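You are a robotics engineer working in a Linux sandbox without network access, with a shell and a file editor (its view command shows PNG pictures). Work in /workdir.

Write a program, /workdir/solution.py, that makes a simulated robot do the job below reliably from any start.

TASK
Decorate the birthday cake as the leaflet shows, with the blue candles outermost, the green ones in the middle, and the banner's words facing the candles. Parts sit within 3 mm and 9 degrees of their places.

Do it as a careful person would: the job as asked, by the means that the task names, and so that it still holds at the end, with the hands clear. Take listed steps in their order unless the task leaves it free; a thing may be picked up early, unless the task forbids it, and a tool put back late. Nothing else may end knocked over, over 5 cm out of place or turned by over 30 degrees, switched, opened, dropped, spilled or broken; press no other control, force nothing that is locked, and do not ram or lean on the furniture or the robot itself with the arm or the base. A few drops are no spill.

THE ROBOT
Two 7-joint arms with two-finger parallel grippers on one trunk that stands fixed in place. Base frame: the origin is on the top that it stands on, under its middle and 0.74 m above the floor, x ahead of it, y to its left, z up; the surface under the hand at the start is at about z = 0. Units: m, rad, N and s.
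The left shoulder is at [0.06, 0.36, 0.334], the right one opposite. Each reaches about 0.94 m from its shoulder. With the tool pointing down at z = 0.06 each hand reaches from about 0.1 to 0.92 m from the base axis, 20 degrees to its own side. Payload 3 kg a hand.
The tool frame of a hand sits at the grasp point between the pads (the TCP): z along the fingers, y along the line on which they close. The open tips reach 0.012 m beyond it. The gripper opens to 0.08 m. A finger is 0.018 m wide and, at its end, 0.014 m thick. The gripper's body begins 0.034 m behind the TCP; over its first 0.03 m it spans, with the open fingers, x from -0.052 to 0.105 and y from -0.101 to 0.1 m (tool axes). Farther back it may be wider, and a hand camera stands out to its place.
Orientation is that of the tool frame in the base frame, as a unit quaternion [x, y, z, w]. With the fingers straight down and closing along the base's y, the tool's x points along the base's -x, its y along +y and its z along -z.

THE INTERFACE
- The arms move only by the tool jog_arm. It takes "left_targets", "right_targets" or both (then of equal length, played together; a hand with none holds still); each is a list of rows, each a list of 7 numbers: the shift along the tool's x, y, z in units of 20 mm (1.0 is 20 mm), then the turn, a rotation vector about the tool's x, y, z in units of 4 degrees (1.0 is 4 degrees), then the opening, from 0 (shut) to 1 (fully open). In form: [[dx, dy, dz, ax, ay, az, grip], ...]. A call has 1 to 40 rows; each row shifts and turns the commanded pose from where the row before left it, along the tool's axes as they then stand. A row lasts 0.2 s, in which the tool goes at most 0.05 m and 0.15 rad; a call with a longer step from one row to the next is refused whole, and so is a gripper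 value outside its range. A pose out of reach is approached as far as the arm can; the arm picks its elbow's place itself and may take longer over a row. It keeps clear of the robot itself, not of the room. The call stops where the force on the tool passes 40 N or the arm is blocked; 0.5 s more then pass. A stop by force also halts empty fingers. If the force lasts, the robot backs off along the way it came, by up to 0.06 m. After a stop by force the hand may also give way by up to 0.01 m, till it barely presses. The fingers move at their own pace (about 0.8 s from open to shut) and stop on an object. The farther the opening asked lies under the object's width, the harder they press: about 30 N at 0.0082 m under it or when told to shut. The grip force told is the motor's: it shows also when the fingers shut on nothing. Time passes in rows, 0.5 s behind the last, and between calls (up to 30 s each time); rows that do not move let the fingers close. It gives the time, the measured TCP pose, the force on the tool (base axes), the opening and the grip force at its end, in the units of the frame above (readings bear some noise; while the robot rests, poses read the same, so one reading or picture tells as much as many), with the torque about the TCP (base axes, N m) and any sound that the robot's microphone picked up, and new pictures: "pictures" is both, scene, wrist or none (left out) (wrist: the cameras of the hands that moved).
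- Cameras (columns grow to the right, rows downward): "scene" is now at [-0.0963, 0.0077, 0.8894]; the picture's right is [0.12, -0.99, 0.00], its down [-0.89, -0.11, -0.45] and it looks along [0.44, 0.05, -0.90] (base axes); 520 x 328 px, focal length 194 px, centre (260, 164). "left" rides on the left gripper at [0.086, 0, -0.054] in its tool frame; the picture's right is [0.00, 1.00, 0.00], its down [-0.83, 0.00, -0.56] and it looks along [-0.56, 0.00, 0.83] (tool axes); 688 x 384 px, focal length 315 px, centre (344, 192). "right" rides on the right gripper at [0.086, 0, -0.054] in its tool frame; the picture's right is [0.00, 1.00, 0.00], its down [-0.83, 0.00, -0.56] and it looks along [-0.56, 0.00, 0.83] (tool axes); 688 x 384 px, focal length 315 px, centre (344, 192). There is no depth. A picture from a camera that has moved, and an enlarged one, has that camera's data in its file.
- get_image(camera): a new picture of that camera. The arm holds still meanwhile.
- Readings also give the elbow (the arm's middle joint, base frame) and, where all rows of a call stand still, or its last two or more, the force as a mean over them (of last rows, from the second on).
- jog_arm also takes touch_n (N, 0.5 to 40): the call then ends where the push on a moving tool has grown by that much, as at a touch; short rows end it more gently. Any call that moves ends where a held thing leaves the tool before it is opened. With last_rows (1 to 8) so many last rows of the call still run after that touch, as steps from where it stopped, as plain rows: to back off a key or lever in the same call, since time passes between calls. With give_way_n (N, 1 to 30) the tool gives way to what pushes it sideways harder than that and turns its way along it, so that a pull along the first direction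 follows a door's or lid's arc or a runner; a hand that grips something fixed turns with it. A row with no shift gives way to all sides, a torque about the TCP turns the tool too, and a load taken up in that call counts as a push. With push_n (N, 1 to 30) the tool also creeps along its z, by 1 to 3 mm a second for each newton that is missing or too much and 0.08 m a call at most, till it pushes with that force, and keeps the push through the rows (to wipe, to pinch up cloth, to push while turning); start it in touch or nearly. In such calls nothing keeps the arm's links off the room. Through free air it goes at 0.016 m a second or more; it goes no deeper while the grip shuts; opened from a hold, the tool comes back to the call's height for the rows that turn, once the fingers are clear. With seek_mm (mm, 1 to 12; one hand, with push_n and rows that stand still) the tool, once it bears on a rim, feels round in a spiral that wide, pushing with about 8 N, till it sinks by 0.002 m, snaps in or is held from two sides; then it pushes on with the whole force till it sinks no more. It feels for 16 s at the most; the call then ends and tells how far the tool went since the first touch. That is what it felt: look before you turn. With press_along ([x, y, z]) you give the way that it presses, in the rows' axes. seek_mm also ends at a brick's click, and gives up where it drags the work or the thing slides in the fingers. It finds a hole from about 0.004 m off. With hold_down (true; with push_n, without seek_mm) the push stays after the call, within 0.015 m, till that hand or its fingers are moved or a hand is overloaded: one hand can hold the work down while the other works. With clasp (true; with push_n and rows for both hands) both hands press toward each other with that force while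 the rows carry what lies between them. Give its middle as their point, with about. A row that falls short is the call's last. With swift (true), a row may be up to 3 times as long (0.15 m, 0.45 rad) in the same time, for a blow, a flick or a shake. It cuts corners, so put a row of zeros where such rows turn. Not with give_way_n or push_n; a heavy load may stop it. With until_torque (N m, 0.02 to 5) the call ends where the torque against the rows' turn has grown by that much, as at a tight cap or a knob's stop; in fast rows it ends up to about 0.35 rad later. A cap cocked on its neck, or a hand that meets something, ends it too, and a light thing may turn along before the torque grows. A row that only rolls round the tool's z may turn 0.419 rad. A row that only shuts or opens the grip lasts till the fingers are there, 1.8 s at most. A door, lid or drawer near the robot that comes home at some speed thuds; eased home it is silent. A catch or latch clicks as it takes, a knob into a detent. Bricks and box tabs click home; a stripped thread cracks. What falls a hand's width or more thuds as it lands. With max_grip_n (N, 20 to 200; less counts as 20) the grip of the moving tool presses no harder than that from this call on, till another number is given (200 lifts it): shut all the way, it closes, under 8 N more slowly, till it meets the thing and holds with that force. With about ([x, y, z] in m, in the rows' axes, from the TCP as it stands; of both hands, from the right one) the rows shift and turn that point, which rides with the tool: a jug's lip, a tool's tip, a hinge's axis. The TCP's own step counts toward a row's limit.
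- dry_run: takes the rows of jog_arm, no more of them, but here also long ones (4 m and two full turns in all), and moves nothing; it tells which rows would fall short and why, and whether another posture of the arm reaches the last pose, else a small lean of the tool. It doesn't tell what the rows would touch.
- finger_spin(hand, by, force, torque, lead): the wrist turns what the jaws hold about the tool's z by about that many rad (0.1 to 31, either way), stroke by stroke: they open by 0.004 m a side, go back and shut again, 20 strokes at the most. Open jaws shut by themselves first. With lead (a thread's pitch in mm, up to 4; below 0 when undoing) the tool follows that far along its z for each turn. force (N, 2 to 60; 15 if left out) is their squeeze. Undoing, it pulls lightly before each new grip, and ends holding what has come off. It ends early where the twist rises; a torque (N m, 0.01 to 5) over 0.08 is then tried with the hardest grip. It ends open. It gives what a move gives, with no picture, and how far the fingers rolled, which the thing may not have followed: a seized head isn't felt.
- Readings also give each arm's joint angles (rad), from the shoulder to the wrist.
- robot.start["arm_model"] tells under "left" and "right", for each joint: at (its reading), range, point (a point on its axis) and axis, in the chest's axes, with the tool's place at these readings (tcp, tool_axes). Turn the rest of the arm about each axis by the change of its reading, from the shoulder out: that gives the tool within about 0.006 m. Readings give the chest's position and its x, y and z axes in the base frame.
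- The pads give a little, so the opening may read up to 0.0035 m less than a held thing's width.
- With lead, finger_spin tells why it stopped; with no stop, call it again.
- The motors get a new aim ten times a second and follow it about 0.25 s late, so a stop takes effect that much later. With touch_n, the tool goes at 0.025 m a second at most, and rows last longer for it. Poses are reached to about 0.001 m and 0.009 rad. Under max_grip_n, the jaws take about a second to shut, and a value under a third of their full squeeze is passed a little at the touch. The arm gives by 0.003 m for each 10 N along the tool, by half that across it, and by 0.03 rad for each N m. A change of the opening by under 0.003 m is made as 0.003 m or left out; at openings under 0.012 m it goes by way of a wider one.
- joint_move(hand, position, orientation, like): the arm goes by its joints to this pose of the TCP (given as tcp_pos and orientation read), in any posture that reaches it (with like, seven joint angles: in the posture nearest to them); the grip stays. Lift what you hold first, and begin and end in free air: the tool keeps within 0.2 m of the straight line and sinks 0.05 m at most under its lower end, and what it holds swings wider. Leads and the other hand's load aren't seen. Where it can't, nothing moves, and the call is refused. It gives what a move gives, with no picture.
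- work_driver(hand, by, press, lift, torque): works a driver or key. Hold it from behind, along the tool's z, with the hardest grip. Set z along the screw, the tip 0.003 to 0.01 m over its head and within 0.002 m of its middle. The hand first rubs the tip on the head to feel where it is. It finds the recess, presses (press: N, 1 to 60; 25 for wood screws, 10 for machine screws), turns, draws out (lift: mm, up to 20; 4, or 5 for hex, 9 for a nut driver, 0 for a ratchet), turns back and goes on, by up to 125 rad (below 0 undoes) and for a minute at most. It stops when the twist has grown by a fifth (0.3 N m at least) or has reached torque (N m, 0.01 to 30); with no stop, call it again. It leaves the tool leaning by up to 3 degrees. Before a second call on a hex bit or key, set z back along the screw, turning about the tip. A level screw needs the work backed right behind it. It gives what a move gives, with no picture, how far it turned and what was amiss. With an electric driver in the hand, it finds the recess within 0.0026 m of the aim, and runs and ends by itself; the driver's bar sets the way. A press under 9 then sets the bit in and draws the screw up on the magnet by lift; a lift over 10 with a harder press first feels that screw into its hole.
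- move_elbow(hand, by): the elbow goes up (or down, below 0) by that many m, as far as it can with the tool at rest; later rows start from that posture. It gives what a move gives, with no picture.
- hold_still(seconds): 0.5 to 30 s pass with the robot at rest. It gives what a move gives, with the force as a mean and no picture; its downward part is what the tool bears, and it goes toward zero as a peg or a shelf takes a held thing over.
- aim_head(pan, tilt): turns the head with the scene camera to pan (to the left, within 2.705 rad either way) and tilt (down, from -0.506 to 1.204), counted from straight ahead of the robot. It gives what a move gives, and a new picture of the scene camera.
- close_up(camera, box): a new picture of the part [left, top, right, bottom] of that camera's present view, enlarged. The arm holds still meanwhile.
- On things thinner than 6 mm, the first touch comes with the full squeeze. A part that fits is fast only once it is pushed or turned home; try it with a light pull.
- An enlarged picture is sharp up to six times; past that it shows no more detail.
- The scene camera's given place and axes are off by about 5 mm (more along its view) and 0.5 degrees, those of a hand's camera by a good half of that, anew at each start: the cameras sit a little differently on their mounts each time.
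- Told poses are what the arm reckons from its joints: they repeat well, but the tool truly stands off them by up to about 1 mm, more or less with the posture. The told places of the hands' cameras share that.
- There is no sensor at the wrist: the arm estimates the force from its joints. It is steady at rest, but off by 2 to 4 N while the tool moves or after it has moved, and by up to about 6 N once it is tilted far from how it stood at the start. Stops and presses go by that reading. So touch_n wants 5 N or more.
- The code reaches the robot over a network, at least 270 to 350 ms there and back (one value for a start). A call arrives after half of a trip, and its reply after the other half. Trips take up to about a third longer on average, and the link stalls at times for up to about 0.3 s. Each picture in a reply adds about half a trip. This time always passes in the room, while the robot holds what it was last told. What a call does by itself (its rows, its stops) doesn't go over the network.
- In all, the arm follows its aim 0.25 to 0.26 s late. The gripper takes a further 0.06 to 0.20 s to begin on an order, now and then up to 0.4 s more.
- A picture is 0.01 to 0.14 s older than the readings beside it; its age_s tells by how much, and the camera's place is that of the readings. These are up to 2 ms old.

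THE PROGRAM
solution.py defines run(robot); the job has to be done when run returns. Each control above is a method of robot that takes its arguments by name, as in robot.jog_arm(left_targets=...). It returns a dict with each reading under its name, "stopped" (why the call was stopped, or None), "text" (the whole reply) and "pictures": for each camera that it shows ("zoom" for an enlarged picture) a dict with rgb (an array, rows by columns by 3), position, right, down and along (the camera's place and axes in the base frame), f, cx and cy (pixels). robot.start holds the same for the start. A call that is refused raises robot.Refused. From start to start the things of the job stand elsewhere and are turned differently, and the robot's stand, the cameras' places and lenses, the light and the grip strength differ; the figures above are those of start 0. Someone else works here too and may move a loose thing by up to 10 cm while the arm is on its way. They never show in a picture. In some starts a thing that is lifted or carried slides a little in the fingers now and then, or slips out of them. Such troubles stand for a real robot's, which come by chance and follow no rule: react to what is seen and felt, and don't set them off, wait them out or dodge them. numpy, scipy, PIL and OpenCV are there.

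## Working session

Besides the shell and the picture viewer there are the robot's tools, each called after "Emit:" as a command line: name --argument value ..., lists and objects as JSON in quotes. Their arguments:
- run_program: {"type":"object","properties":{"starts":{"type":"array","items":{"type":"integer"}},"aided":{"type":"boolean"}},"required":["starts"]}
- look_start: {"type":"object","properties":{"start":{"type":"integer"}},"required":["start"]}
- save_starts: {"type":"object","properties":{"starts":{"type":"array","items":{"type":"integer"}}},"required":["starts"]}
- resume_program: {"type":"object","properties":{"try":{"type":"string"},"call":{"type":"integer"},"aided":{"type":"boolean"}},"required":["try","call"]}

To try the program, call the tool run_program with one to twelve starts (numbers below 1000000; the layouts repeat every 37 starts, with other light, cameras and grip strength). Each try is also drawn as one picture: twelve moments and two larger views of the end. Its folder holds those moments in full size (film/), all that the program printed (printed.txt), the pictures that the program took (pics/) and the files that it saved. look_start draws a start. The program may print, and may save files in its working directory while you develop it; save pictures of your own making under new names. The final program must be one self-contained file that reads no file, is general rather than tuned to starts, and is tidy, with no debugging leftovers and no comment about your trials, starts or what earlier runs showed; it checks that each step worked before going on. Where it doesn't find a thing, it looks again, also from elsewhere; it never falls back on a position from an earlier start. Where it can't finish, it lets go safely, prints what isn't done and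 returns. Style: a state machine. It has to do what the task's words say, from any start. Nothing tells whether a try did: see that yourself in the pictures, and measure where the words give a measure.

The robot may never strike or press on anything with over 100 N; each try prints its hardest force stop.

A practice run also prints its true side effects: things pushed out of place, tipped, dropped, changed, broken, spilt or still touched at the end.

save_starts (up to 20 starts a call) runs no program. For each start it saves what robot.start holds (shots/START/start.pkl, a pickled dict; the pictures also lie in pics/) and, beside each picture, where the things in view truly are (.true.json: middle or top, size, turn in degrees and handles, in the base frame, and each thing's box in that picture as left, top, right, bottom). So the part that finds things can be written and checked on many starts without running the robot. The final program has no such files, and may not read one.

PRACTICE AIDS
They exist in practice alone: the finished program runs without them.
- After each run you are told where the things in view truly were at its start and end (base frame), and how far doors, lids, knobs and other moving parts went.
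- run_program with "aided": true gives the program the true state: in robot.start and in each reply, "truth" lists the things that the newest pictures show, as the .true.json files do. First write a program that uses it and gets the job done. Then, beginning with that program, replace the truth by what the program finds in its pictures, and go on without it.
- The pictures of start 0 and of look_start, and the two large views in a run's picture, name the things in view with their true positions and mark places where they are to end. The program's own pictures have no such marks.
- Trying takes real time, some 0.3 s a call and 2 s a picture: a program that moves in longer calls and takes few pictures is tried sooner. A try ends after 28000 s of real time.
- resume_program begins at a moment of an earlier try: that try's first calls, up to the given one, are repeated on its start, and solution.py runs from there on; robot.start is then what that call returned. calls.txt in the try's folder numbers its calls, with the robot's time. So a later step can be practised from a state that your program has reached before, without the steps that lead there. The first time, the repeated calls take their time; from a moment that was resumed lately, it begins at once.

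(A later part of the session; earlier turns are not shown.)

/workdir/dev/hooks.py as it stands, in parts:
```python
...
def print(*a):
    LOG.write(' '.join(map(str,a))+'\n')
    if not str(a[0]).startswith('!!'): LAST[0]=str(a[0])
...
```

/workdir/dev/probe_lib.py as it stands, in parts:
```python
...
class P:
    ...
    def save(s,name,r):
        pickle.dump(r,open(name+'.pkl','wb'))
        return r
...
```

```bash
cd /workdir; cat src/j_job.py
```

```text
# ---------------------------------------------------------------- the state machine

OVERHEAD = np.array([[0, 1, 0], [1, 0, 0], [0, 0, -1.0]])  # a camera that looks straight down
MOST_SURVEYS = 5
MOST_FAILURES = 14
MOST_DRAGS = 40
MOST_REVIEWS = 3
MOST_STROKES = 24


class Job:
    """Each state does one step, checks it, and returns the next state."""

    def __init__(self, robot):
        self.rng = np.random.default_rng(0)
        self.table = Table(self.rng)
        self.crew = Crew(robot, self.table, self.rng)
        self.seat = self.part = self.reach = self.onward = self.gauge = self.drop = self.hunt = None
        self.choice = []  # the parts that would do for the seat
        self.ignored = []  # the parts that the fingers may touch
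        self.calibrated = set()
        self.surveys = self.plans = self.passes = self.drags = self.strokes = self.alarms = self.reviews = 0

    def work(self):
        state = self.prepare
        while state:
            state = self.step(state)

    def step(self, state):
        try:
            return state()
        except Lost as loss:
            print(loss)
            self.forget(loss.part)
        except (Trouble, self.crew.robot.Refused, np.linalg.LinAlgError) as trouble:
            print(trouble)
        return self.recover

    def forget(self, part):
        """The part has to be found anew."""
        self.table.parts.remove(part)
        self.hunt = Search(self.table, part.middle)

    def forget_beside(self, part, shift):
        """What lies close to the way of a shifted part may be swept along, and has to be found anew too."""
        way = part.middle + np.linspace(0, 1, 16)[:, None] * shift
        for other in self.table.loose_parts:
            if other not in (part, self.part) and norm(way - other.middle).min() < 0.03:
                self.table.parts.remove(other)

    # ------------------------------------------------------------ looking round

    def prepare(self):
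        for hand in HANDS:
            self.crew.jog(hand, self.crew.aim[hand].shifted(max(0.44 - self.crew.aim[hand].p[2], 0) * UP))
        return self.survey

    def overhead_view(self, hand, y):
        crew, count = self.crew, 200
        spots = (0.33, y, 0.57) + self.rng.normal(size=(count, 3)) * 0.012 * min(self.surveys, 4)
        spin = self.rng.normal(size=(count, 3)) * DEG * (2, 3, 3) - 4 * DEG * EY
        tools = Pose(spots, rotation(spin) @ OVERHEAD) @ CAMERA_MOUNT.inverse()
        found = postures(crew.fixed_space(), hand, [tools], crew.opening[hand], 0.0, crew.q[hand], least=0.02, most=1)
        if not found:
            raise Trouble("there is no view from above")
        crew.travel(hand, found[0].q)
        if hand not in self.calibrated and not crew.holds_part(hand):
            crew.jog(hand, opening=FULL_OPENING)
            if calibrate_camera(crew, hand, self.rng):
                self.calibrated.add(hand)
            elif self.surveys < 3:
                raise Trouble(f"the {hand} camera does not make out its fingers")
        view = crew.shoot(hand)
        view.cast = crew.cast[hand] = np.median(view.chroma, axis=(0, 1))
        view.screens = []
        return view

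    def survey(self):
        """Finds the cake, the stands, the leaflets and the loose parts."""
        table, crew = self.table, self.crew
        self.surveys += 1
        views = [self.overhead_view("right", -0.4), self.overhead_view("left", 0.0)]
        centre = table.find_cake(views)
        if centre is None:
            raise Trouble("the cake is not to be seen")
        top = crew.shoot("left" if centre[1] > -0.2 else "right", centre + CAKE_TOP * UP + 0.09 * heading(circle(12)))
        top.screens, top.doubt = [], 0.5 * MM
        if not table.fit_cake(centre, [top]):
            raise Trouble("the holes in the cake are not to be made out")
        views.append(self.overhead_view("left", 0.36))
        table.find_boards(views)
        table.find_leaflets(views)
        if not (table.stand and table.leaflets):
            raise Trouble("the candle stand or the leaflet is not to be seen")
        if not self.hunt:
            table.find_walls(views)
            table.find_clutter(views)
            table.read_candle_colours(crew.shoot("right", table.stand.corners, 0.02).without(*table.parts))
            self.hunt = Search(table, min([*table.boards, table.cake], key=lambda t: t.shape is not BOARD_SHAPE).pose.p)
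        self.gather("left", views[-1])
        return self.carry if crew.load else self.choose

    def gather(self, hand, view):
        """Takes a closer look at whatever might be a missing part, and notes those that are."""
        table = self.table
        for kind, colour in table.missing():
            for spot in sorted(table.stray_spots(view, colour), key=lambda spot: norm(spot - self.hunt.middle))[:10]:
                if (kind, colour) not in table.missing():
                    break
                close = self.crew.shoot(hand, [spot], 0.012 + 1.2 * kind.shape.radius)
                fit = table.fit_loose(kind, spot, [close])
                part = Part(kind.shape, fit.pose, kind, colour, views=[close])
                sight = unit(part.middle - close.pose.p)
                is_new = all(norm(np.cross(sight, known.middle - part.middle)) > 0.009 for known in table.parts)
                if is_new and fit.quality > SURE_FIT and colour_share(part, colour, close) > 0.25:
                    table.parts.append(part)
        view.screens = table.screens()
        self.hunt.note(view)

    def search(self):
        """Looks for missing parts at places that no view has shown yet."""
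        crew, points = self.crew, self.hunt.next_points()
        if points is None:
            self.hunt = Search(self.table, self.hunt.middle)
            raise Trouble("a part is not to be found")
        hand = crew.look_at(points, crew.eyes_round(points.mean(0), (0.3, 0.5), (50, 90)))
        if hand:
            self.gather(hand, crew.shoot(hand))
        return self.carry if crew.load else self.choose

    # ------------------------------------------------------------ fetching a part

    def choose(self):
        """Takes the next seat in the leaflet's order."""
        table = self.table
        open_seats = [seat for seat in table.seats if not seat.part and seat.failures < MOST_FAILURES
                      and all(under.part for under in seat.on)]
        if not open_seats:
            return self.review
        self.seat, self.plans, self.passes = open_seats[0], 0, 0
        spare = table.spare_parts(self.seat.kind, self.seat.colour)
        if not spare or (table.missing() and self.hunt.looks < 3):
            return self.search
        self.choice = [part for part in spare if table.is_on_cake(part)] or spare
        sticks = [part for kind in STICKS for part in table.parts if part.kind is kind and part.base is table.stand]
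        if all(part.is_stuck for part in self.choice) and sticks and self.strokes < MOST_STROKES:
            self.strokes += 1
            self.choice = [min(sticks, key=lambda part: part.failures)]
            self.seat = table.home_of(self.choice[0])
        self.onward = onward_costs(table, self.crew.fixed_space(self.choice), self.seat)
        if np.isinf(list(self.onward.values())).all():
            self.seat.failures += 3
            raise Trouble(f"no hand gets at the seat of {self.seat}")
        return self.plan

    def best_reach(self, part, ignored, onward=None):
        """The best way for either hand to take the part, or None. Without onward costs a pinch will do."""
        space, holds, found = self.crew.fixed_space(ignored), part.kind.holds, []
        costs = np.array([hold.cost + self.rng.uniform(0, 0.7) * part.failures for hold in holds])
        for hand, near in self.crew.q.items():
            if onward:
                found += reaches(space, hand, part.pose @ part.kind.spins, holds, costs + onward[hand], near, 1)
            else:
                found += pinches(space, hand, part, near, self.rng)
        return min(found, key=lambda reach: reach.cost, default=None)

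    def plan(self):
        """Chooses the part, the hand and the hold. If no part offers a firm hold, one is to be dragged."""
        self.plans += 1
        choice = sorted(self.choice, key=lambda part: (part.failures, part is not self.part))
        loose = [part for part in choice if not part.base]
        ways = [(part, [part], self.onward) for part in choice if part.base or part.failures % 4 < 3]
        if self.seat.failures > 1:
            ways += [(part, [part], dict.fromkeys(HANDS, 0.0)) for part in choice if part.base]
        if self.drags < MOST_DRAGS:
            ways += [(part, [part, *nudged], None) for nudged in ([], self.table.loose_parts) for part in loose]
        for self.part, self.ignored, onward in ways if self.plans < 6 else ():
            self.reach = self.best_reach(self.part, self.ignored, onward)
            if self.reach:
                return self.approach
        for part in loose:
            part.is_stuck = True
        raise Trouble(f"no hand gets at the {self.seat.kind.name}")

    def approach(self):
        """Comes to the part in two steps, measuring it anew before each."""
        part, reach, crew, table = self.part, self.reach, self.crew, self.table
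        hand, relative = reach.hand, part.pose.inverse() @ reach.tool
        crew.travel(hand, reach.q)
        crew.jog(hand, opening=reach.hold.opening)
        wide = crew.shoot(hand)
        for thing in (table.cake, table.stand, *table.boards):
            if norm(thing.pose.p - part.pose.p) < 0.19 and thing.shape is not RACK_SHAPE:
                if self.alarms < 2 and table.has_moved(thing, wide):
                    return self.start_over
                if thing is not table.cake:
                    table.refit_board(thing, [wide])
        views = []
        for station in (1, 2):
            view = crew.shoot(hand, part.corners)
            if view.outline_length(part) > LEAST_OUTLINE:
                views.append(view)
                self.measure_part(views)
            if part.colour != self.seat.colour:
                return self.choose
            tool = part.pose @ relative
            distance, angle = tool.gap_to(reach.tool)
            gap = sweep_clearance(crew.fixed_space(self.ignored), stations_of(join([tool]))[1:3], reach.hold.opening)[0]
            if distance > 0.012 or angle > 15 * DEG or gap < -0.5 * MM:
                part.views += views[-1:]
                return self.plan
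            if station == 1:
                crew.steer(hand, stations_of(tool)[1])
        if part.failures and not (views or part.base):
            raise Lost(part, "is not to be seen")
        self.grip(hand, tool, reach.hold)
        width = reach.hold.width if reach.hold.firm else crew.opening[hand]
        crew.load = Load(hand, part, Hold(part.pose.inverse() @ crew.tool[hand], width, 0.0))
        if not reach.hold.firm:
            return self.drag
        axis = part.pose.z if part.base else UP
        part.base, part.views = None, []
        crew.steer(hand, crew.tool[hand].shifted(0.025 * axis), crew.tool[hand].shifted(LIFT * UP), speed=0.06)
        return self.carry

    def measure_part(self, views):
        """Finds the part again, where it stands or lies."""
        part, kind = self.part, self.part.kind
        views = [view.without(part) for view in views]
        if part.base:
            spin = 25 * DEG if kind is STAR else None
            freedom = part_freedom(kind, part.pose, 2 * MM, 0.5 * MM, 1.5 * DEG, spin, part.pose.p)
        else:
            part.pose = self.table.grounded(part.shape, part.pose, (part.views + views)[-2:][0])
            freedom = self.table.loose_freedom(kind, part.pose, 2.5 * MM, 5 * DEG)
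        earlier = [view.without(part) for view in part.views[-2:]]
        fit = fit_pose(part.shape, part.pose, freedom, views + earlier, self.rng, 2000)
        is_doubtful = min(fit.support[:len(views)]) < 0.8 or kind.oddness(fit.pose) > 3
        if not part.base and (is_doubtful or len(self.table.levels_round(part.middle)) > 1):
            fit = self.table.fit_loose(kind, part.pose.at(*part.shape.centroid), views + earlier, [fit])
        if fit.support[len(views) - 1] < 0.4:
            if part.base and part.failures < 3:
                raise Trouble(f"the {kind.name} is not to be made out")
            raise Lost(part, "is no longer there")
        part.pose = fit.pose
        if kind is CANDLE:
            part.colour = max(CANDLE_SPOTS.values(), key=lambda colour: colour_share(part, colour, views[0]))

    def grip(self, hand, tool, hold):
        """Goes in to the tool pose and shuts the fingers; backs out again if that fails."""
        crew, start = self.crew, self.crew.tool[hand]
        crew.steer(hand, tool, speed=0.025, touch_n=BUMP_FORCE)
        if norm(crew.tool[hand].p - tool.p) < 5 * MM:
            crew.jog(hand, opening=0, max_grip_n=GRIP_FORCE)
            least, most = (hold.width - 5 * MM, hold.width + 3.5 * MM) if hold.firm else (0, hold.opening - 3 * MM)
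            if max(least, MM) < crew.opening[hand] < most:
                return
        found = crew.opening[hand]
        crew.jog(hand, opening=max(hold.opening, found + 0.006))
        crew.steer(hand, start, speed=0.08)
        self.part.views = self.part.views[-1:]
        raise Trouble(f"the {hand} hand did not get hold of the {self.part.kind.name}")

    def drag(self):
        """Drags the nipped part to a place where there is room to take it."""
        crew, table, hand, count = self.crew, self.table, self.reach.hand, 2500
        tool, space, opening = crew.tool[hand], crew.fixed_space(self.ignored), self.reach.hold.opening
        shifts = self.rng.uniform(0.03, 0.3, (count, 1)) * heading(self.rng.uniform(-np.pi, np.pi, count))
        yaws, rises = self.rng.normal(size=count) * 0.4, self.rng.choice([3 * MM, 0.04, LIFT], (count, 1))
        path = [Pose(tool.p + share * shifts + rises * UP, turn(UP, share * yaws) @ tool.R)
                for share in (0, 0.08, 0.16, 0.28, 0.42, 0.6, 0.8, 1)]
        spots = (self.part.middle + shifts) * (1, 1, 0)
        end = Pose(tool.p + shifts - table.ground(self.part.middle[None]) * UP, path[-1].R)
        cost = cramping(crew.fixed_space([self.part]), spots) + 4 * norm(shifts) + 20 * rises[:, 0]
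        for tools in path[1:]:
            middles = (tools @ crew.load.hold.tool.inverse()).at(*self.part.shape.middle)
            cost += 100 * np.maximum(self.part.shape.radius - replace(space, low=space.low - UP).distance(middles), 0)
        cost[(spots[:, 0] < 0.1) | (table.ground(spots) > 0)] = np.inf
        stations, space = [*path[1:], end, end.shifted(LIFT * UP)], crew.space_beside(OTHER[hand], space=space)
        for posture in postures(space, hand, stations, opening, cost, crew.q[hand], most=1):
            self.forget_beside(self.part, shifts[posture.index])
            crew.steer(hand, *(tools[posture.index] for tools in (*path, end.shifted(MM * UP))), speed=0.025,
< truncated lines 285-289 >
...ing):
        """Leaves the held part on the table, and looks how it has come to lie."""
        crew = self.crew
        hand, part, crew.load = crew.load.hand, crew.carried(), None
        self.forget(part)
        crew.jog(hand, opening=opening)
        crew.steer(hand, crew.tool[hand].shifted(LIFT * UP), speed=0.08)
        self.gather(hand, crew.shoot(hand))
        return self.choose

    def stuck_part(self):
        """A loose part that no fingers get at, or None."""
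        others = [part for part in self.table.loose_parts if part is not self.part]
        for part in others:
            if part.is_stuck is None:
                part.is_stuck = not self.best_reach(part, others)
            if part.is_stuck:
                return part
        return None

    def rake(self):
        """Sweeps a part out of its corner with the stick that is in the hand."""
        crew, part, hand = self.crew, self.stuck_part(), self.crew.load.hand
        self.strokes += 1
        stroke = rake_stroke(self.table, crew.fixed_space([part]), hand, crew.load, part, self.rng)
        if not stroke:
            self.strokes += 3
            return self.hand_over
        stations, sweep = stroke
        crew.travel(hand, stations)
        self.forget_beside(part, sweep[-1].p - sweep[0].p)
        crew.steer(hand, *sweep, speed=0.025, touch_n=BUMP_FORCE)
        self.forget(part)
        crew.steer(hand, crew.tool[hand].shifted(0.035 * UP), speed=0.1)
        self.gather(hand, crew.shoot(hand))
        return self.carry

    def measure_held(self, views):
        """Finds how the part sits in the fingers."""
        crew, part = self.crew, self.crew.carried()
        tool, views = crew.tool[crew.load.hand], [view.without(part) for view in views]
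        wobble = (5 if part.kind is ROSE else 2) * DEG
        for slide in (1, 4):
            freedom = Freedom(tool.at(0, 0, PAD_MIDDLE), 1.5 * MM * tool.R.T * [[slide], [0.7], [slide]],
                              [wobble * tool.x, 4 * DEG * slide * tool.y, wobble * tool.z])
            fit = fit_pose(part.shape, part.pose, freedom, views, self.rng, 1200 * slide)
            if fit.quality > (SURE_FIT if slide == 1 else 0.4):
                crew.note_grasp(fit.pose)
                return fit
        crew.jog(crew.load.hand)
        raise Trouble(f"the {part.kind.name} is not to be made out in the fingers")

    def carry(self):
        """Decides whether this hand seats the part or passes it on, or first rakes with it."""
        crew, table, kind = self.crew, self.table, self.part.kind
        hand = crew.load.hand
        view = crew.shoot(hand, crew.carried().corners)
        if view.outline_length(self.part) > LEAST_OUTLINE:
            self.measure_held([view])
        if kind in STICKS and self.strokes < MOST_STROKES:
            if table.missing() and self.hunt.looks < 3:
                return self.search
            if self.stuck_part():
                return self.rake
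        for self.reach in seat_reaches(table, crew.fixed_space(), hand, self.seat, [crew.load.hold], True):
            if self.reach.cost < self.onward[OTHER[hand]].min() + PASS_COST + 1.5:
                seat = table.seat_pose(self.seat, table.marks(self.seat))
                self.drop = (self.reach.tool @ crew.load.hold.tool.inverse()).p[2] - seat.p[2]
                return self.align
        return self.hand_over

    def hand_over(self):
        """Passes the part to the other hand."""
        crew, part = self.crew, self.part
        self.passes += 1
        if self.passes % 5 == 0:
            raise Trouble(f"no hand finds a hold that brings the {part.kind.name} to its seat")
        giver, taker = crew.load.hand, OTHER[crew.load.hand]
        for give, take in pass_plans(crew.fixed_space(), giver, crew.load.hold, part, self.onward[taker], self.rng):
            crew.jog(taker, opening=take.hold.opening)
            crew.travel(giver, give.q)
            if crew.try_travel(taker, take.q[0]):
                break
        else:
            raise Trouble(f"the {part.kind.name} cannot be passed on")
        relative = (give.tool @ give.hold.tool.inverse()).inverse() @ take.tool
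        for station in (1, 2):
            views = [crew.shoot(hand, crew.carried().corners) for hand in (taker, giver)]
            views[0].doubt, views[1].doubt = 0.3 * MM, 1.2 * MM
            self.measure_held(views)
            tool = part.pose @ relative
            if hand_gaps(crew.tool[giver].inverse() @ join([tool]), take.hold.opening, give.hold.opening)[0] < 0:
                raise Trouble(f"the {part.kind.name} has slid in the fingers")
            if station == 1:
                crew.steer(taker, pass_stations(tool)[1], speed=0.1)
        self.grip(taker, tool, take.hold)
        crew.load = Load(taker, part, Hold(part.pose.inverse() @ crew.tool[taker], take.hold.width, 0.0))
        crew.jog(giver, opening=give.hold.opening)
        crew.steer(giver, crew.tool[giver].shifted(-STANDOFF * crew.tool[giver].z), speed=0.08)
        return self.carry

    # ------------------------------------------------------------ seating it

    def sight(self, least_spread):
        """Measures the held part against its seat; the free hand goes on till both are seen from enough sides."""
        gauge, part = self.gauge, self.crew.carried()
        lower_end = part.pose.to_world(part.shape.corners[part.shape.corners[:, 2] < 0.07])
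        points = np.concatenate([lower_end, gauge.mouths, gauge.mouths - (0.02 if self.seat.on else 0) * UP])
        views = [gauge.view(self.reach.hand, points)]
        for place in range(4):
            if place:
                gauge.move_observer(self.tool_for(self.seat.sink + HOVER), part, [view.pose.p for view in views[1:]])
            views.append(gauge.view(gauge.observer, points))
            shown = gauge.register(views)
            if shown.any(1).all():
                if gauge.spread(views, shown & self.measure_held(views).borne_out(15)) >= least_spread:
                    return
        raise Trouble(f"the seat of {self.seat} is not to be made out")

    def tool_for(self, height):
        """The tool pose at which the held part stands so high above its seat, lined up with it."""
        part, seat = self.crew.carried(), self.table.seat_pose(self.seat, self.gauge.marks)
        if part.kind.is_round:
            axes = swing(part.pose.z, seat.z) @ part.pose.R
        else:
            turned = seat @ part.kind.spins
            axes = turned.R[turned.gap_to(part.pose)[1].argmin()]
        return Pose(seat.p + height * seat.z, axes) @ self.crew.load.hold.tool

    def align(self):
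        """Lines the part up just above its seat."""
        crew, table, part, hand = self.crew, self.table, self.part, self.reach.hand
        gauge = self.gauge = Gauge(crew, self.seat, self.reach)
        crew.travel(hand, self.reach.q[::-1])
        hover = self.tool_for(self.seat.sink + HOVER)
        gauge.move_observer(hover, part, [hover.at(*CAMERA_MOUNT.p)])
        if self.alarms < 2 and any(table.has_moved(table.base_of(self.seat), crew.shoot(hand)) for hand in HANDS):
            return self.start_over
        for attempt in range(5):
            self.sight(0.5 if attempt else 0.0)
            tool = self.tool_for(self.seat.sink + HOVER)
            miss = (tool @ crew.load.hold.tool.inverse()).p - part.pose.p
            if attempt and norm(miss) < 2.5 * MM and tool.gap_to(crew.tool[hand])[1] < 3 * DEG:
                return self.insert
            if crew.steer(hand, *([] if attempt else [tool.shifted(0.015 * UP)]), tool, speed=0.08):
                break
        raise Trouble(f"the {part.kind.name} does not come to rest over its seat")

    def insert(self):
        """Lowers the part gently, and lets go just short of the end."""
        crew, kind, sink, hand = self.crew, self.part.kind, self.seat.sink, self.reach.hand
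        for _ in range(3):
            tool = self.tool_for(sink + 2.5 * MM)
            if norm((tool.p - crew.tool[hand].p)[:2]) > 0.25 * MM:
                crew.steer(hand, tool, speed=0.02)
        above, inside, home = (self.tool_for(height) for height in (sink + 0.02, sink - 4 * MM, self.drop))
        crew.steer(hand, inside, speed=0.005, touch_n=TOUCH_FORCE)
        for _ in range(3):
            if crew.tool[hand].p[2] < inside.p[2] + 2.5 * MM and crew.tool[hand].p[2] > home.p[2] + 1.5 * MM:
                crew.steer(hand, home, speed=0.012, touch_n=TOUCH_FORCE)
        short = crew.tool[hand].p[2] - home.p[2]
        if short > 0.45 * (sink - self.drop):
            crew.steer(hand, above, speed=0.04)
            raise Trouble(f"the {kind.name} does not go in")
        part, opening, crew.load = crew.carried(), crew.load.hold.opening, None
        part.pose, part.base = part.pose.shifted(-(short + self.drop) * UP), self.table.base_of(self.seat)
        crew.jog(hand, opening=opening)
        crew.steer(hand, stations_of(crew.tool[hand])[1], speed=0.08)
        return self.check

    def fit_seated(self, part, views):
        mouth = part.pose.at(0, 0, part.kind.mouth + part.kind.sink)
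        spin = (18 if part.kind is STAR else 3) * DEG
        freedom = part_freedom(part.kind, part.pose, 0.7 * MM, 3 * MM, 2.5 * DEG, spin, mouth)
        return fit_pose(part.shape, part.pose, freedom, [view.without(part) for view in views], self.rng, 2500)

    def check(self):
        """Makes sure that the part stands in its seat."""
        part, gauge, hand = self.part, self.gauge, self.reach.hand
        points = part.corners[part.corners[:, 2] > part.base.corners[:, 2].max()]
        views = [gauge.view(hand, points)]
        for place in range(3):
            if place:
                gauge.move_observer(self.crew.tool[hand], part, [view.pose.p for view in views[1:]])
            views.append(gauge.view(gauge.observer, points))
            fit = self.fit_seated(part, views)
            if fit.borne_out().sum() > (place < 2):
                break
        else:
            raise Lost(part, "has not stayed in its seat")
        part.pose = fit.pose
        self.crew.steer(hand, self.crew.tool[hand].shifted(RISE * UP), speed=0.1)
        if not self.table.is_home(self.seat, gauge.marks, part.pose):
            raise Trouble(f"{self.seat} has not gone home")
        self.seat.part, self.alarms = part, 0
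        print(f"{self.seat} is in place")
        return self.choose

    def review(self):
        """Looks the cake over from several sides, till each part has shown in its place."""
        crew, table = self.crew, self.table
        self.reviews += 1
        doubts = {seat: [] for seat in table.seats if seat.part and self.reviews <= MOST_REVIEWS}
        earlier = [table.cake.middle]
        while doubts and len(earlier) < 7:
            parts = [seat.part for seat in doubts]
            points = np.array([part.pose.at(0, 0, 0.8 * part.shape.corners[:, 2].max()) for part in parts])
            eyes = crew.eyes_round(points.mean(0), (0.27, 0.4), (25, 55))
            cost = 4 * np.exp(-(norm(eyes[:, None] - np.array(earlier)) / 0.2) ** 2).sum(1)
            hand = crew.look_at(points, eyes, cost, parts + table.stacked_on(doubts))
            if not hand:
                raise Trouble("no camera gets a view of the cake")
            view = crew.shoot(hand, np.concatenate([part.corners for part in parts]))
            earlier.append(view.pose.p)
            view.doubt = 1.5 * MM
            for seat in list(doubts):
                fit = self.fit_seated(seat.part, [view])
                if fit.borne_out().all() and table.is_home(seat, table.marks(seat), fit.pose):
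                    del doubts[seat]
                elif fit.seen[0] > LEAST_OUTLINE:
                    doubts[seat].append(view)
        vacated = [self.vacate(seat, views) for seat, views in reversed(doubts.items()) if len(views) > 2]
        return self.choose if any(vacated) else self.finish

    def vacate(self, seat, views):
        """Opens a seat again whose part the views do not show in its place, unless another part rests on it."""
        print(f"{seat} is out of place")
        if self.table.stacked_on([seat]):
            return False
        part, seat.part = seat.part, None
        fit = self.fit_seated(part, views)
        if fit.quality > CHANCE_SUPPORT:
            part.pose = fit.pose
        else:
            self.forget(part)
        return True

    # ------------------------------------------------------------ trouble, and the end

    def start_over(self):
        print("something has been moved")
        self.alarms += 1
        return self.survey

    def recover(self):
        """Tries again, now and then with the other hand, a fresh look at the table or a fresh grip."""
        if not self.seat:
            return self.survey if self.surveys < MOST_SURVEYS else self.finish
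        self.seat.failures += 1
        if self.part:
            self.part.failures += 1
        if self.seat.failures > MOST_FAILURES + 2:
            return self.finish
        if self.crew.load and (self.seat.failures >= MOST_FAILURES or self.seat.failures % 4 == 0):
            return self.put_down
        if self.crew.load and self.seat.failures % 4 == 2:
            return self.hand_over
        if self.seat.failures % 4 == 3:
            return self.survey
        return self.carry if self.crew.load else self.choose

    def put_down(self):
        """Lays the held part on a free place of the table."""
        crew, count = self.crew, 600
        hand, opening, space = crew.load.hand, crew.load.hold.opening, crew.fixed_space()
        balls = crew.load_balls(hand)
        spin = rotation(self.rng.normal(size=(count, 3)) * (0.4, 0.4, 2))
        tools = Pose(self.rng.uniform((0.2, -0.4, 0), (0.6, 0.4, 0), (count, 3)), spin @ TOOL_DOWN)
        lowest = tools.to_world(balls[:, :3])[..., 2].min(-1)
        tools = tools.shifted((3 * MM - lowest)[:, None] * UP)
        room = replace(space, low=space.low - UP).hand_clearance(tools, opening, balls)
        cost = np.where(room > 0.025, 30 * tools.p[:, 2] + cramping(space, tools.p * (1, 1, 0)), np.inf)
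        found = postures(space, hand, [tools.shifted(LIFT * UP), tools], opening, cost, crew.q[hand], most=1)
        if not found:
            raise Trouble("there is no free place on the table")
        crew.travel(hand, found[0].q)
        crew.steer(hand, tools[found[0].index], speed=0.025, touch_n=BUMP_FORCE)
        return self.let_go(opening)

    def finish(self):
        """Lets go of what is held, takes the hands clear and tells what is not done."""
        for _ in range(3):
            if self.crew.load:
                self.step(self.put_down)
        for hand in HANDS:
            self.step(partial(self.crew.make_way, hand))
        for seat in self.table.seats:
            if not seat.part:
                print(f"not done: {seat}")


def run(robot):
    Job(robot).work()
```

```bash
cd /workdir; grep -n "" runs/028_start160/calls.txt | sed -n 860,950p | cut -c1-100; ls runs/028_start160/film
```

```text
860:860 1661.3 s joint_move
861:861 1664.1 s joint_move
862:862 1666.3 s joint_move
863:863 1666.6 s close_up
864:864 1670.2 s joint_move
865:865 1670.6 s close_up
866:866 1677.0 s joint_move
867:867 1677.4 s get_image
868:868 1678.0 s close_up
869:869 1682.6 s joint_move
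870:870 1683.0 s get_image
871:871 1685.6 s joint_move
872:872 1685.9 s get_image
873:873 1686.5 s close_up
874:874 1688.6 s close_up
875:875 1693.3 s joint_move
876:876 1693.7 s get_image
877:877 1696.8 s joint_move
878:878 1697.2 s get_image
879:879 1699.8 s joint_move
880:880 1700.1 s get_image
881:881 1700.8 s close_up
882:882 1702.7 s close_up
883:883 1706.1 s joint_move
884:884 1708.4 s joint_move
885:885 1708.8 s get_image
886:886 1712.0 s joint_move
887:887 1712.3 s get_image
888:888 1716.4 s joint_move
889:889 1716.7 s get_image
890:890 1717.3 s close_up
891:891 1721.5 s joint_move
892:892 1722.0 s get_image
893:893 1725.5 s joint_move
894:894 1725.9 s get_image
895:895 1728.7 s joint_move
896:896 1729.0 s get_image
897:897 1731.7 s joint_move
898:898 1732.0 s get_image
899:899 1734.5 s joint_move
900:900 1734.9 s get_image
901:901 1738.3 s joint_move
902:902 1738.6 s get_image
903:903 1741.1 s joint_move
904:904 1741.4 s get_image
905:905 1744.0 s joint_move
906:906 1744.3 s get_image
907:907 1748.2 s joint_move
908:908 1748.5 s get_image
909:909 1751.7 s joint_move
910:910 1752.0 s get_image
911:911 1755.3 s joint_move
912:912 1755.6 s get_image
913:913 1758.1 s joint_move
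914:914 1758.4 s get_image
915:915 1760.7 s joint_move
916:916 1761.1 s get_image
917:917 1763.4 s joint_move
918:918 1763.8 s get_image
919:919 1766.7 s joint_move
920:920 1767.0 s get_image
921:921 1769.8 s joint_move
922:922 1770.1 s get_image
923:923 1772.2 s joint_move
924:924 1772.6 s get_image
925:925 1773.6 s close_up
926:926 1781.0 s joint_move
927:927 1781.3 s get_image
928:928 1788.0 s joint_move
929:929 1788.3 s get_image
930:930 1789.0 s close_up
931:931 1792.8 s joint_move
932:932 1793.1 s get_image
933:933 1793.7 s close_up
934:934 1795.6 s close_up
935:935 1799.3 s joint_move
936:936 1799.7 s get_image
937:937 1800.3 s close_up
938:938 1804.1 s joint_move
939:939 1804.5 s get_image
940:940 1807.4 s joint_move
941:941 1807.8 s get_image
942:942 1810.9 s joint_move
943:943 1811.3 s get_image
944:944 1815.1 s joint_move
945:945 1815.4 s get_image
946:946 1818.3 s joint_move
947:947 1818.7 s get_image
948:948 1822.6 s joint_move
949:949 1822.9 s get_image
950:950 1823.6 s close_up
00_0s.png
01_57s.png
02_129s.png
03_210s.png
04_347s.png
05_547s.png
06_754s.png
07_994s.png
08_1229s.png
09_1513s.png
10_1869s.png
11_2207s.png
```

View /workdir/runs/028_start160/film.png

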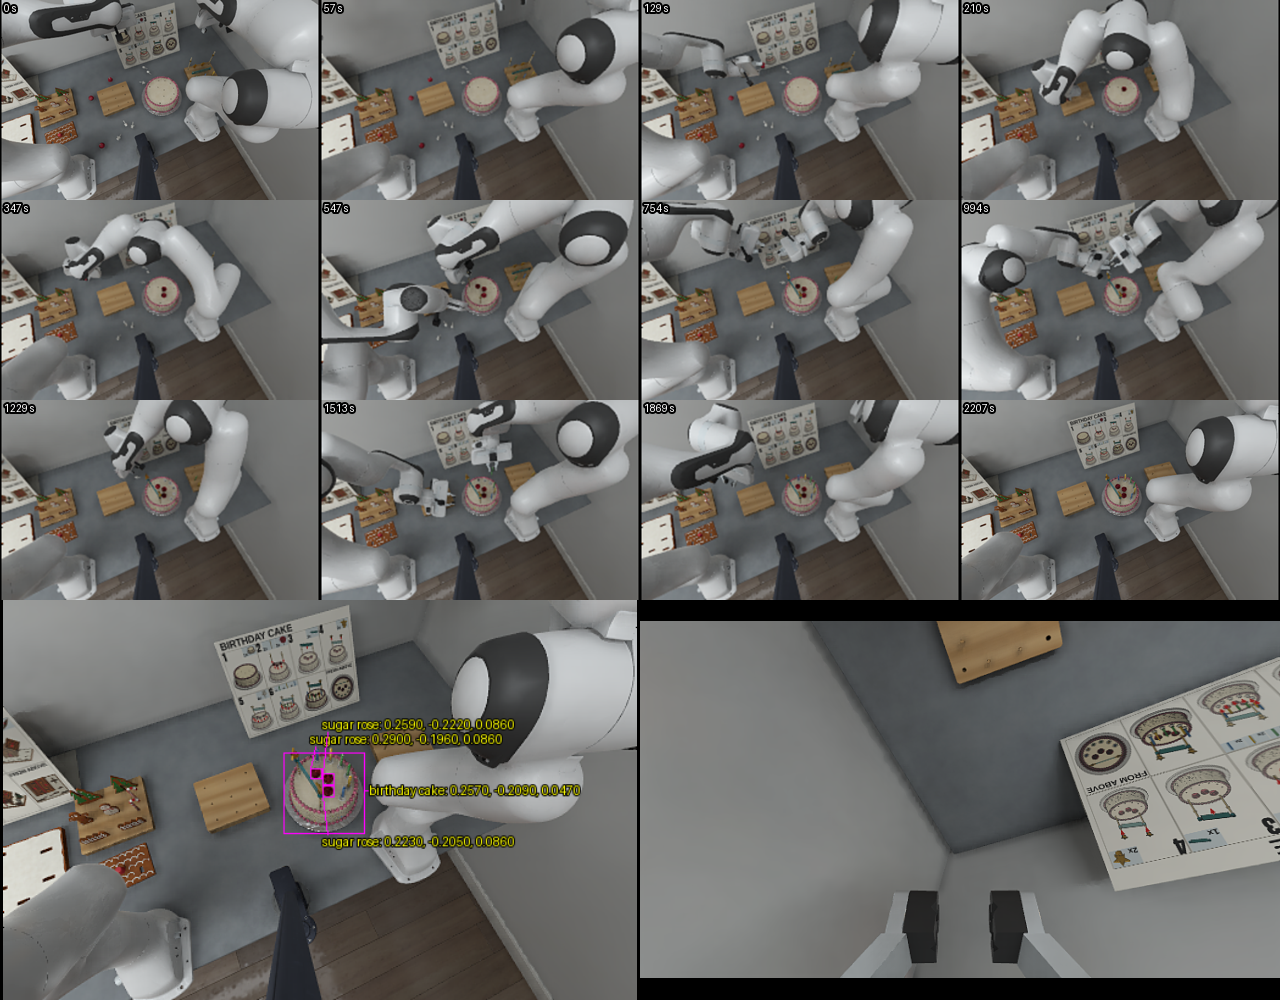

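```bash
cd /workdir; sed -n 835,868p runs/028_start160/calls.txt | tr '\n' ';'; echo; ls runs/028_start160/pics/*.png | sed 's/.*\///' | sort -n | awk -F_ '$1>=835 && $1<=872' | tr '\n' ' '; ls runs/028_start160/pics/*.png | wc -l; ls runs/028_start160/pics/*.png | sed 's/.*\///' | sort -n | tail -3
```

```text
835 1619.1 s joint_move;836 1623.4 s joint_move;837 1623.8 s get_image;838 1624.3 s get_image;839 1624.8 s close_up;840 1625.3 s close_up;841 1628.0 s jog_arm;842 1628.3 s close_up;843 1628.8 s close_up;844 1630.8 s jog_arm;845 1633.1 s jog_arm;846 1634.3 s jog_arm;847 1635.6 s jog_arm;848 1637.3 s jog_arm;849 1637.6 s close_up;850 1638.2 s close_up;851 1640.2 s jog_arm;852 1642.4 s joint_move;853 1642.8 s close_up;854 1650.0 s joint_move;855 1650.3 s close_up;856 1654.2 s joint_move;857 1654.5 s close_up;858 1657.3 s joint_move;859 1657.7 s close_up;860 1661.3 s joint_move;861 1664.1 s joint_move;862 1666.3 s joint_move;863 1666.6 s close_up;864 1670.2 s joint_move;865 1670.6 s close_up;866 1677.0 s joint_move;867 1677.4 s get_image;868 1678.0 s close_up;
836_left.png 837_right.png 838_zoom.png 839_zoom.png 841_zoom.png 842_zoom.png 844_zoom.png 846_zoom.png 847_zoom.png 852_zoom.png 853_zoom.png 857_right.png 858_zoom.png 860_zoom.png 864_zoom.png 868_left.png 869_right.png 870_zoom.png 871_zoom.png 514
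1225_zoom.png
1228_zoom.png
1231_zoom.png
```

```bash
cd /workdir; ls runs/028_start160/pics/*.png | sed 's/.*\///' | sort -n | awk -F_ '$1>=905 && $1<=945' | tr '\n' ' '; python - <<'E'
from PIL import Image
import glob
fs=sorted(glob.glob('runs/028_start160/pics/*_zoom.png'),key=lambda f:int(f.split('/')[-1].split('_')[0]))
for f in fs[-3:]: print(f,Image.open(f).size)
E
```

```text
906_zoom.png 907_zoom.png 913_zoom.png 914_zoom.png 917_zoom.png 919_zoom.png 921_zoom.png 923_zoom.png 927_zoom.png 929_zoom.png 931_right.png 932_zoom.png 935_right.png 937_right.png 938_zoom.png 939_zoom.png 941_right.png 943_left.png 945_left.png runs/028_start160/pics/1225_zoom.png (688, 384)
runs/028_start160/pics/1228_zoom.png (688, 384)
runs/028_start160/pics/1231_zoom.png (688, 384)
```

```bash
cd /workdir; python - <<'E'
from PIL import Image
ns=[917,919,921,923,927,929]
W=Image.new('RGB',(688*2,384*3))
for i,n in enumerate(ns):
    W.paste(Image.open(f'runs/028_start160/pics/{n}_zoom.png').convert('RGB'),(688*(i%2),384*(i//2)))
W.save('v/a.png')
E
```

```text
(no output)
```

View /workdir/v/a.png

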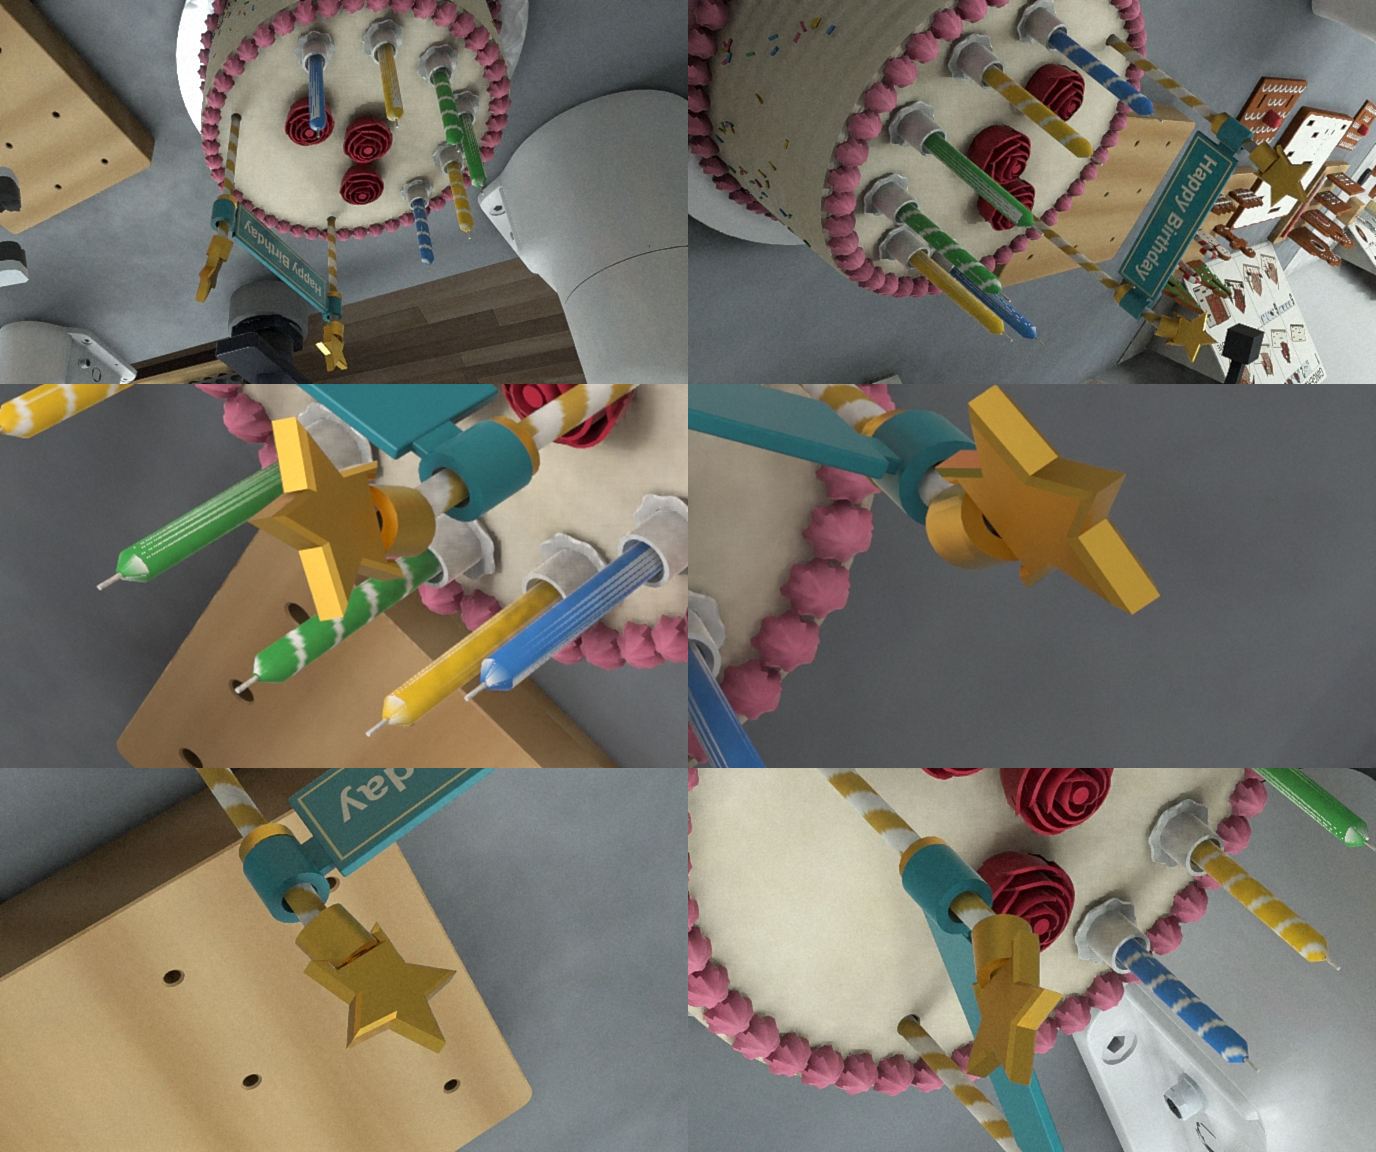

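```bash
cd /workdir; cat dev/lib.py | head -40; grep -n "def is_home" -A22 src/g_table.py; grep -n "STAR" src/*.py | cut -c1-220
```

```text
import glob,os
_src=''.join(open(f).read() for f in sorted(glob.glob('/workdir/src/*.py')))
open('/workdir/dev/_all.py','w').write(_src)
exec(compile(_src,'/workdir/dev/_all.py','exec'))
import pickle,json,time
np.set_printoptions(suppress=True,linewidth=170,precision=4)
import sys; sys.path.insert(0,'/workdir/dev')
from mont import mont
def recs(run,tag=None):
    out=[]
    for f in sorted(glob.glob(run+'/rec*.pkl')):
        d=pickle.load(open(f,'rb')); d['file']=f
        if tag is None or d['tag']==tag or (tag.endswith('*') and d['tag'].startswith(tag[:-1])): out.append(d)
    return out
def rview(d,err=None):
    p=d['picture']; return View(told_pose(p)@(err or Pose()),p['f'],np.array([p['cx'],p['cy']])-.5,p['rgb'])
def bgr(rgb,g=1.0): return np.clip(rgb[:,:,::-1]*g,0,255).astype(np.uint8).copy()
def pview(run,name):
    d=pickle.load(open(f'{run}/{name}.pkl','rb')); p=list(d['pictures'].values())[0]
    return View(told_pose(p),p['f'],np.array([p['cx'],p['cy']])-.5,p['rgb']),{t['name']:t for t in d['truth']}
def draw(im,view,shape,pose,shift=0,col=(0,255,0)):
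    o=shape.outline(pose,view)
    for u,v in view.project(pose.to_world(o.points))+shift: cv2.circle(im,(int(u*8),int(v*8)),8,col,-1,cv2.LINE_AA,3)
    return im
def edge_image(view):
    return view.edge_distance.min(0)==0
def told_pose(picture):
    axes = np.stack([picture["right"], picture["down"], picture["along"]], -1)
    return Pose(picture["position"], Rotation.from_matrix(axes).as_matrix())


def survey(s):
    out=pickle.load(open(f'/workdir/runs/007_start{s}/survey.pkl','rb')); T={}
    for d in out:
        d['view']=View(Pose(d['p'],d['R']),d['f'],d['c'],d['rgb']); d['tviews']=[View(Pose(d['p'],d['R']),*t) for t in d['tiles']]
        for t in d['truth']: T[(t['name'],tuple(t['centre']))]=t
    return out,list(T.values())
SURVEYED=[0, 3, 4, 6, 8, 9, 11, 13, 16, 17, 18, 19]
182:    def is_home(self, seat, marks, pose):
183-        """Whether a part that stands in the seat at this pose is far enough in, upright and turned the right way."""
184-        home = self.seat_pose(seat, marks)
185-        angle = angle_between(pose.z, UP) if seat.kind.is_round else (home @ seat.kind.spins).gap_to(pose)[1].min()
186-        return (pose.p - home.p) @ home.z < 3.3 * MM and angle < 8 * DEG
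187-
188-    def stacked_on(self, seats):
189-        return [seat.part for seat in self.seats if seat.part and any(under in seats for under in seat.on)]
190-
191-    def spare_parts(self, kind, colour):
192-        seated = [seat.part for seat in self.seats]
193-        return [part for part in self.parts if (part.kind, part.colour) == (kind, colour) and part not in seated]
194-
195-    def missing(self):
196-        """The kinds and colours of which fewer parts are known than the cake needs."""
197-        wanted = [(seat.kind, seat.colour) for seat in self.seats if not seat.part]
198-        return [sort for sort in dict.fromkeys(wanted) if len(self.spare_parts(*sort)) < wanted.count(sort)]
199-
200-    # ------------------------------------------------------------ the large things
201-
202-    def has_moved(self, thing, view):
203-        """Whether the view ought to show the cake or a board well, but does not show it in its place."""
204-        pattern = RING_PATTERN if thing is self.cake else BOARD_PATTERN
src/f_kit.py:17:STAR_SHAPE = Shape(lathe((6, 0), (6, 10)), *map(star_ray, circle(5)))
src/f_kit.py:103:LYING_STAR_HOLDS = holds_on(12, 6.5, DEG * np.array([-90, -102, -114]), (4, 6), cost=2, clear=-1, closing=QUARTER_TURN)
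src/f_kit.py:117:STAR = Kind("star", STAR_SHAPE, "yellow", 2, 0, 10 * MM, 1.5 * MM, FLAT,
src/f_kit.py:118:            holds_on(6, 24, LEANS[:9]) + holds_on(12, 12, LEANS[5:], cost=1, clear=-1) + LYING_STAR_HOLDS)
src/f_kit.py:144:STOCK = ([(POST, (x, 68, 6)) for x in (-75.5, 75.5)] + [(STAR, (x, 70, 29)) for x in (-28, 28)]
src/g_table.py:42:    stars = [Seat(STAR, post.spot, STAR.colour, (post,)) for post in posts]
src/j_job.py:233:            spin = 25 * DEG if kind is STAR else None
src/j_job.py:461:        spin = (18 if part.kind is STAR else 3) * DEG
```

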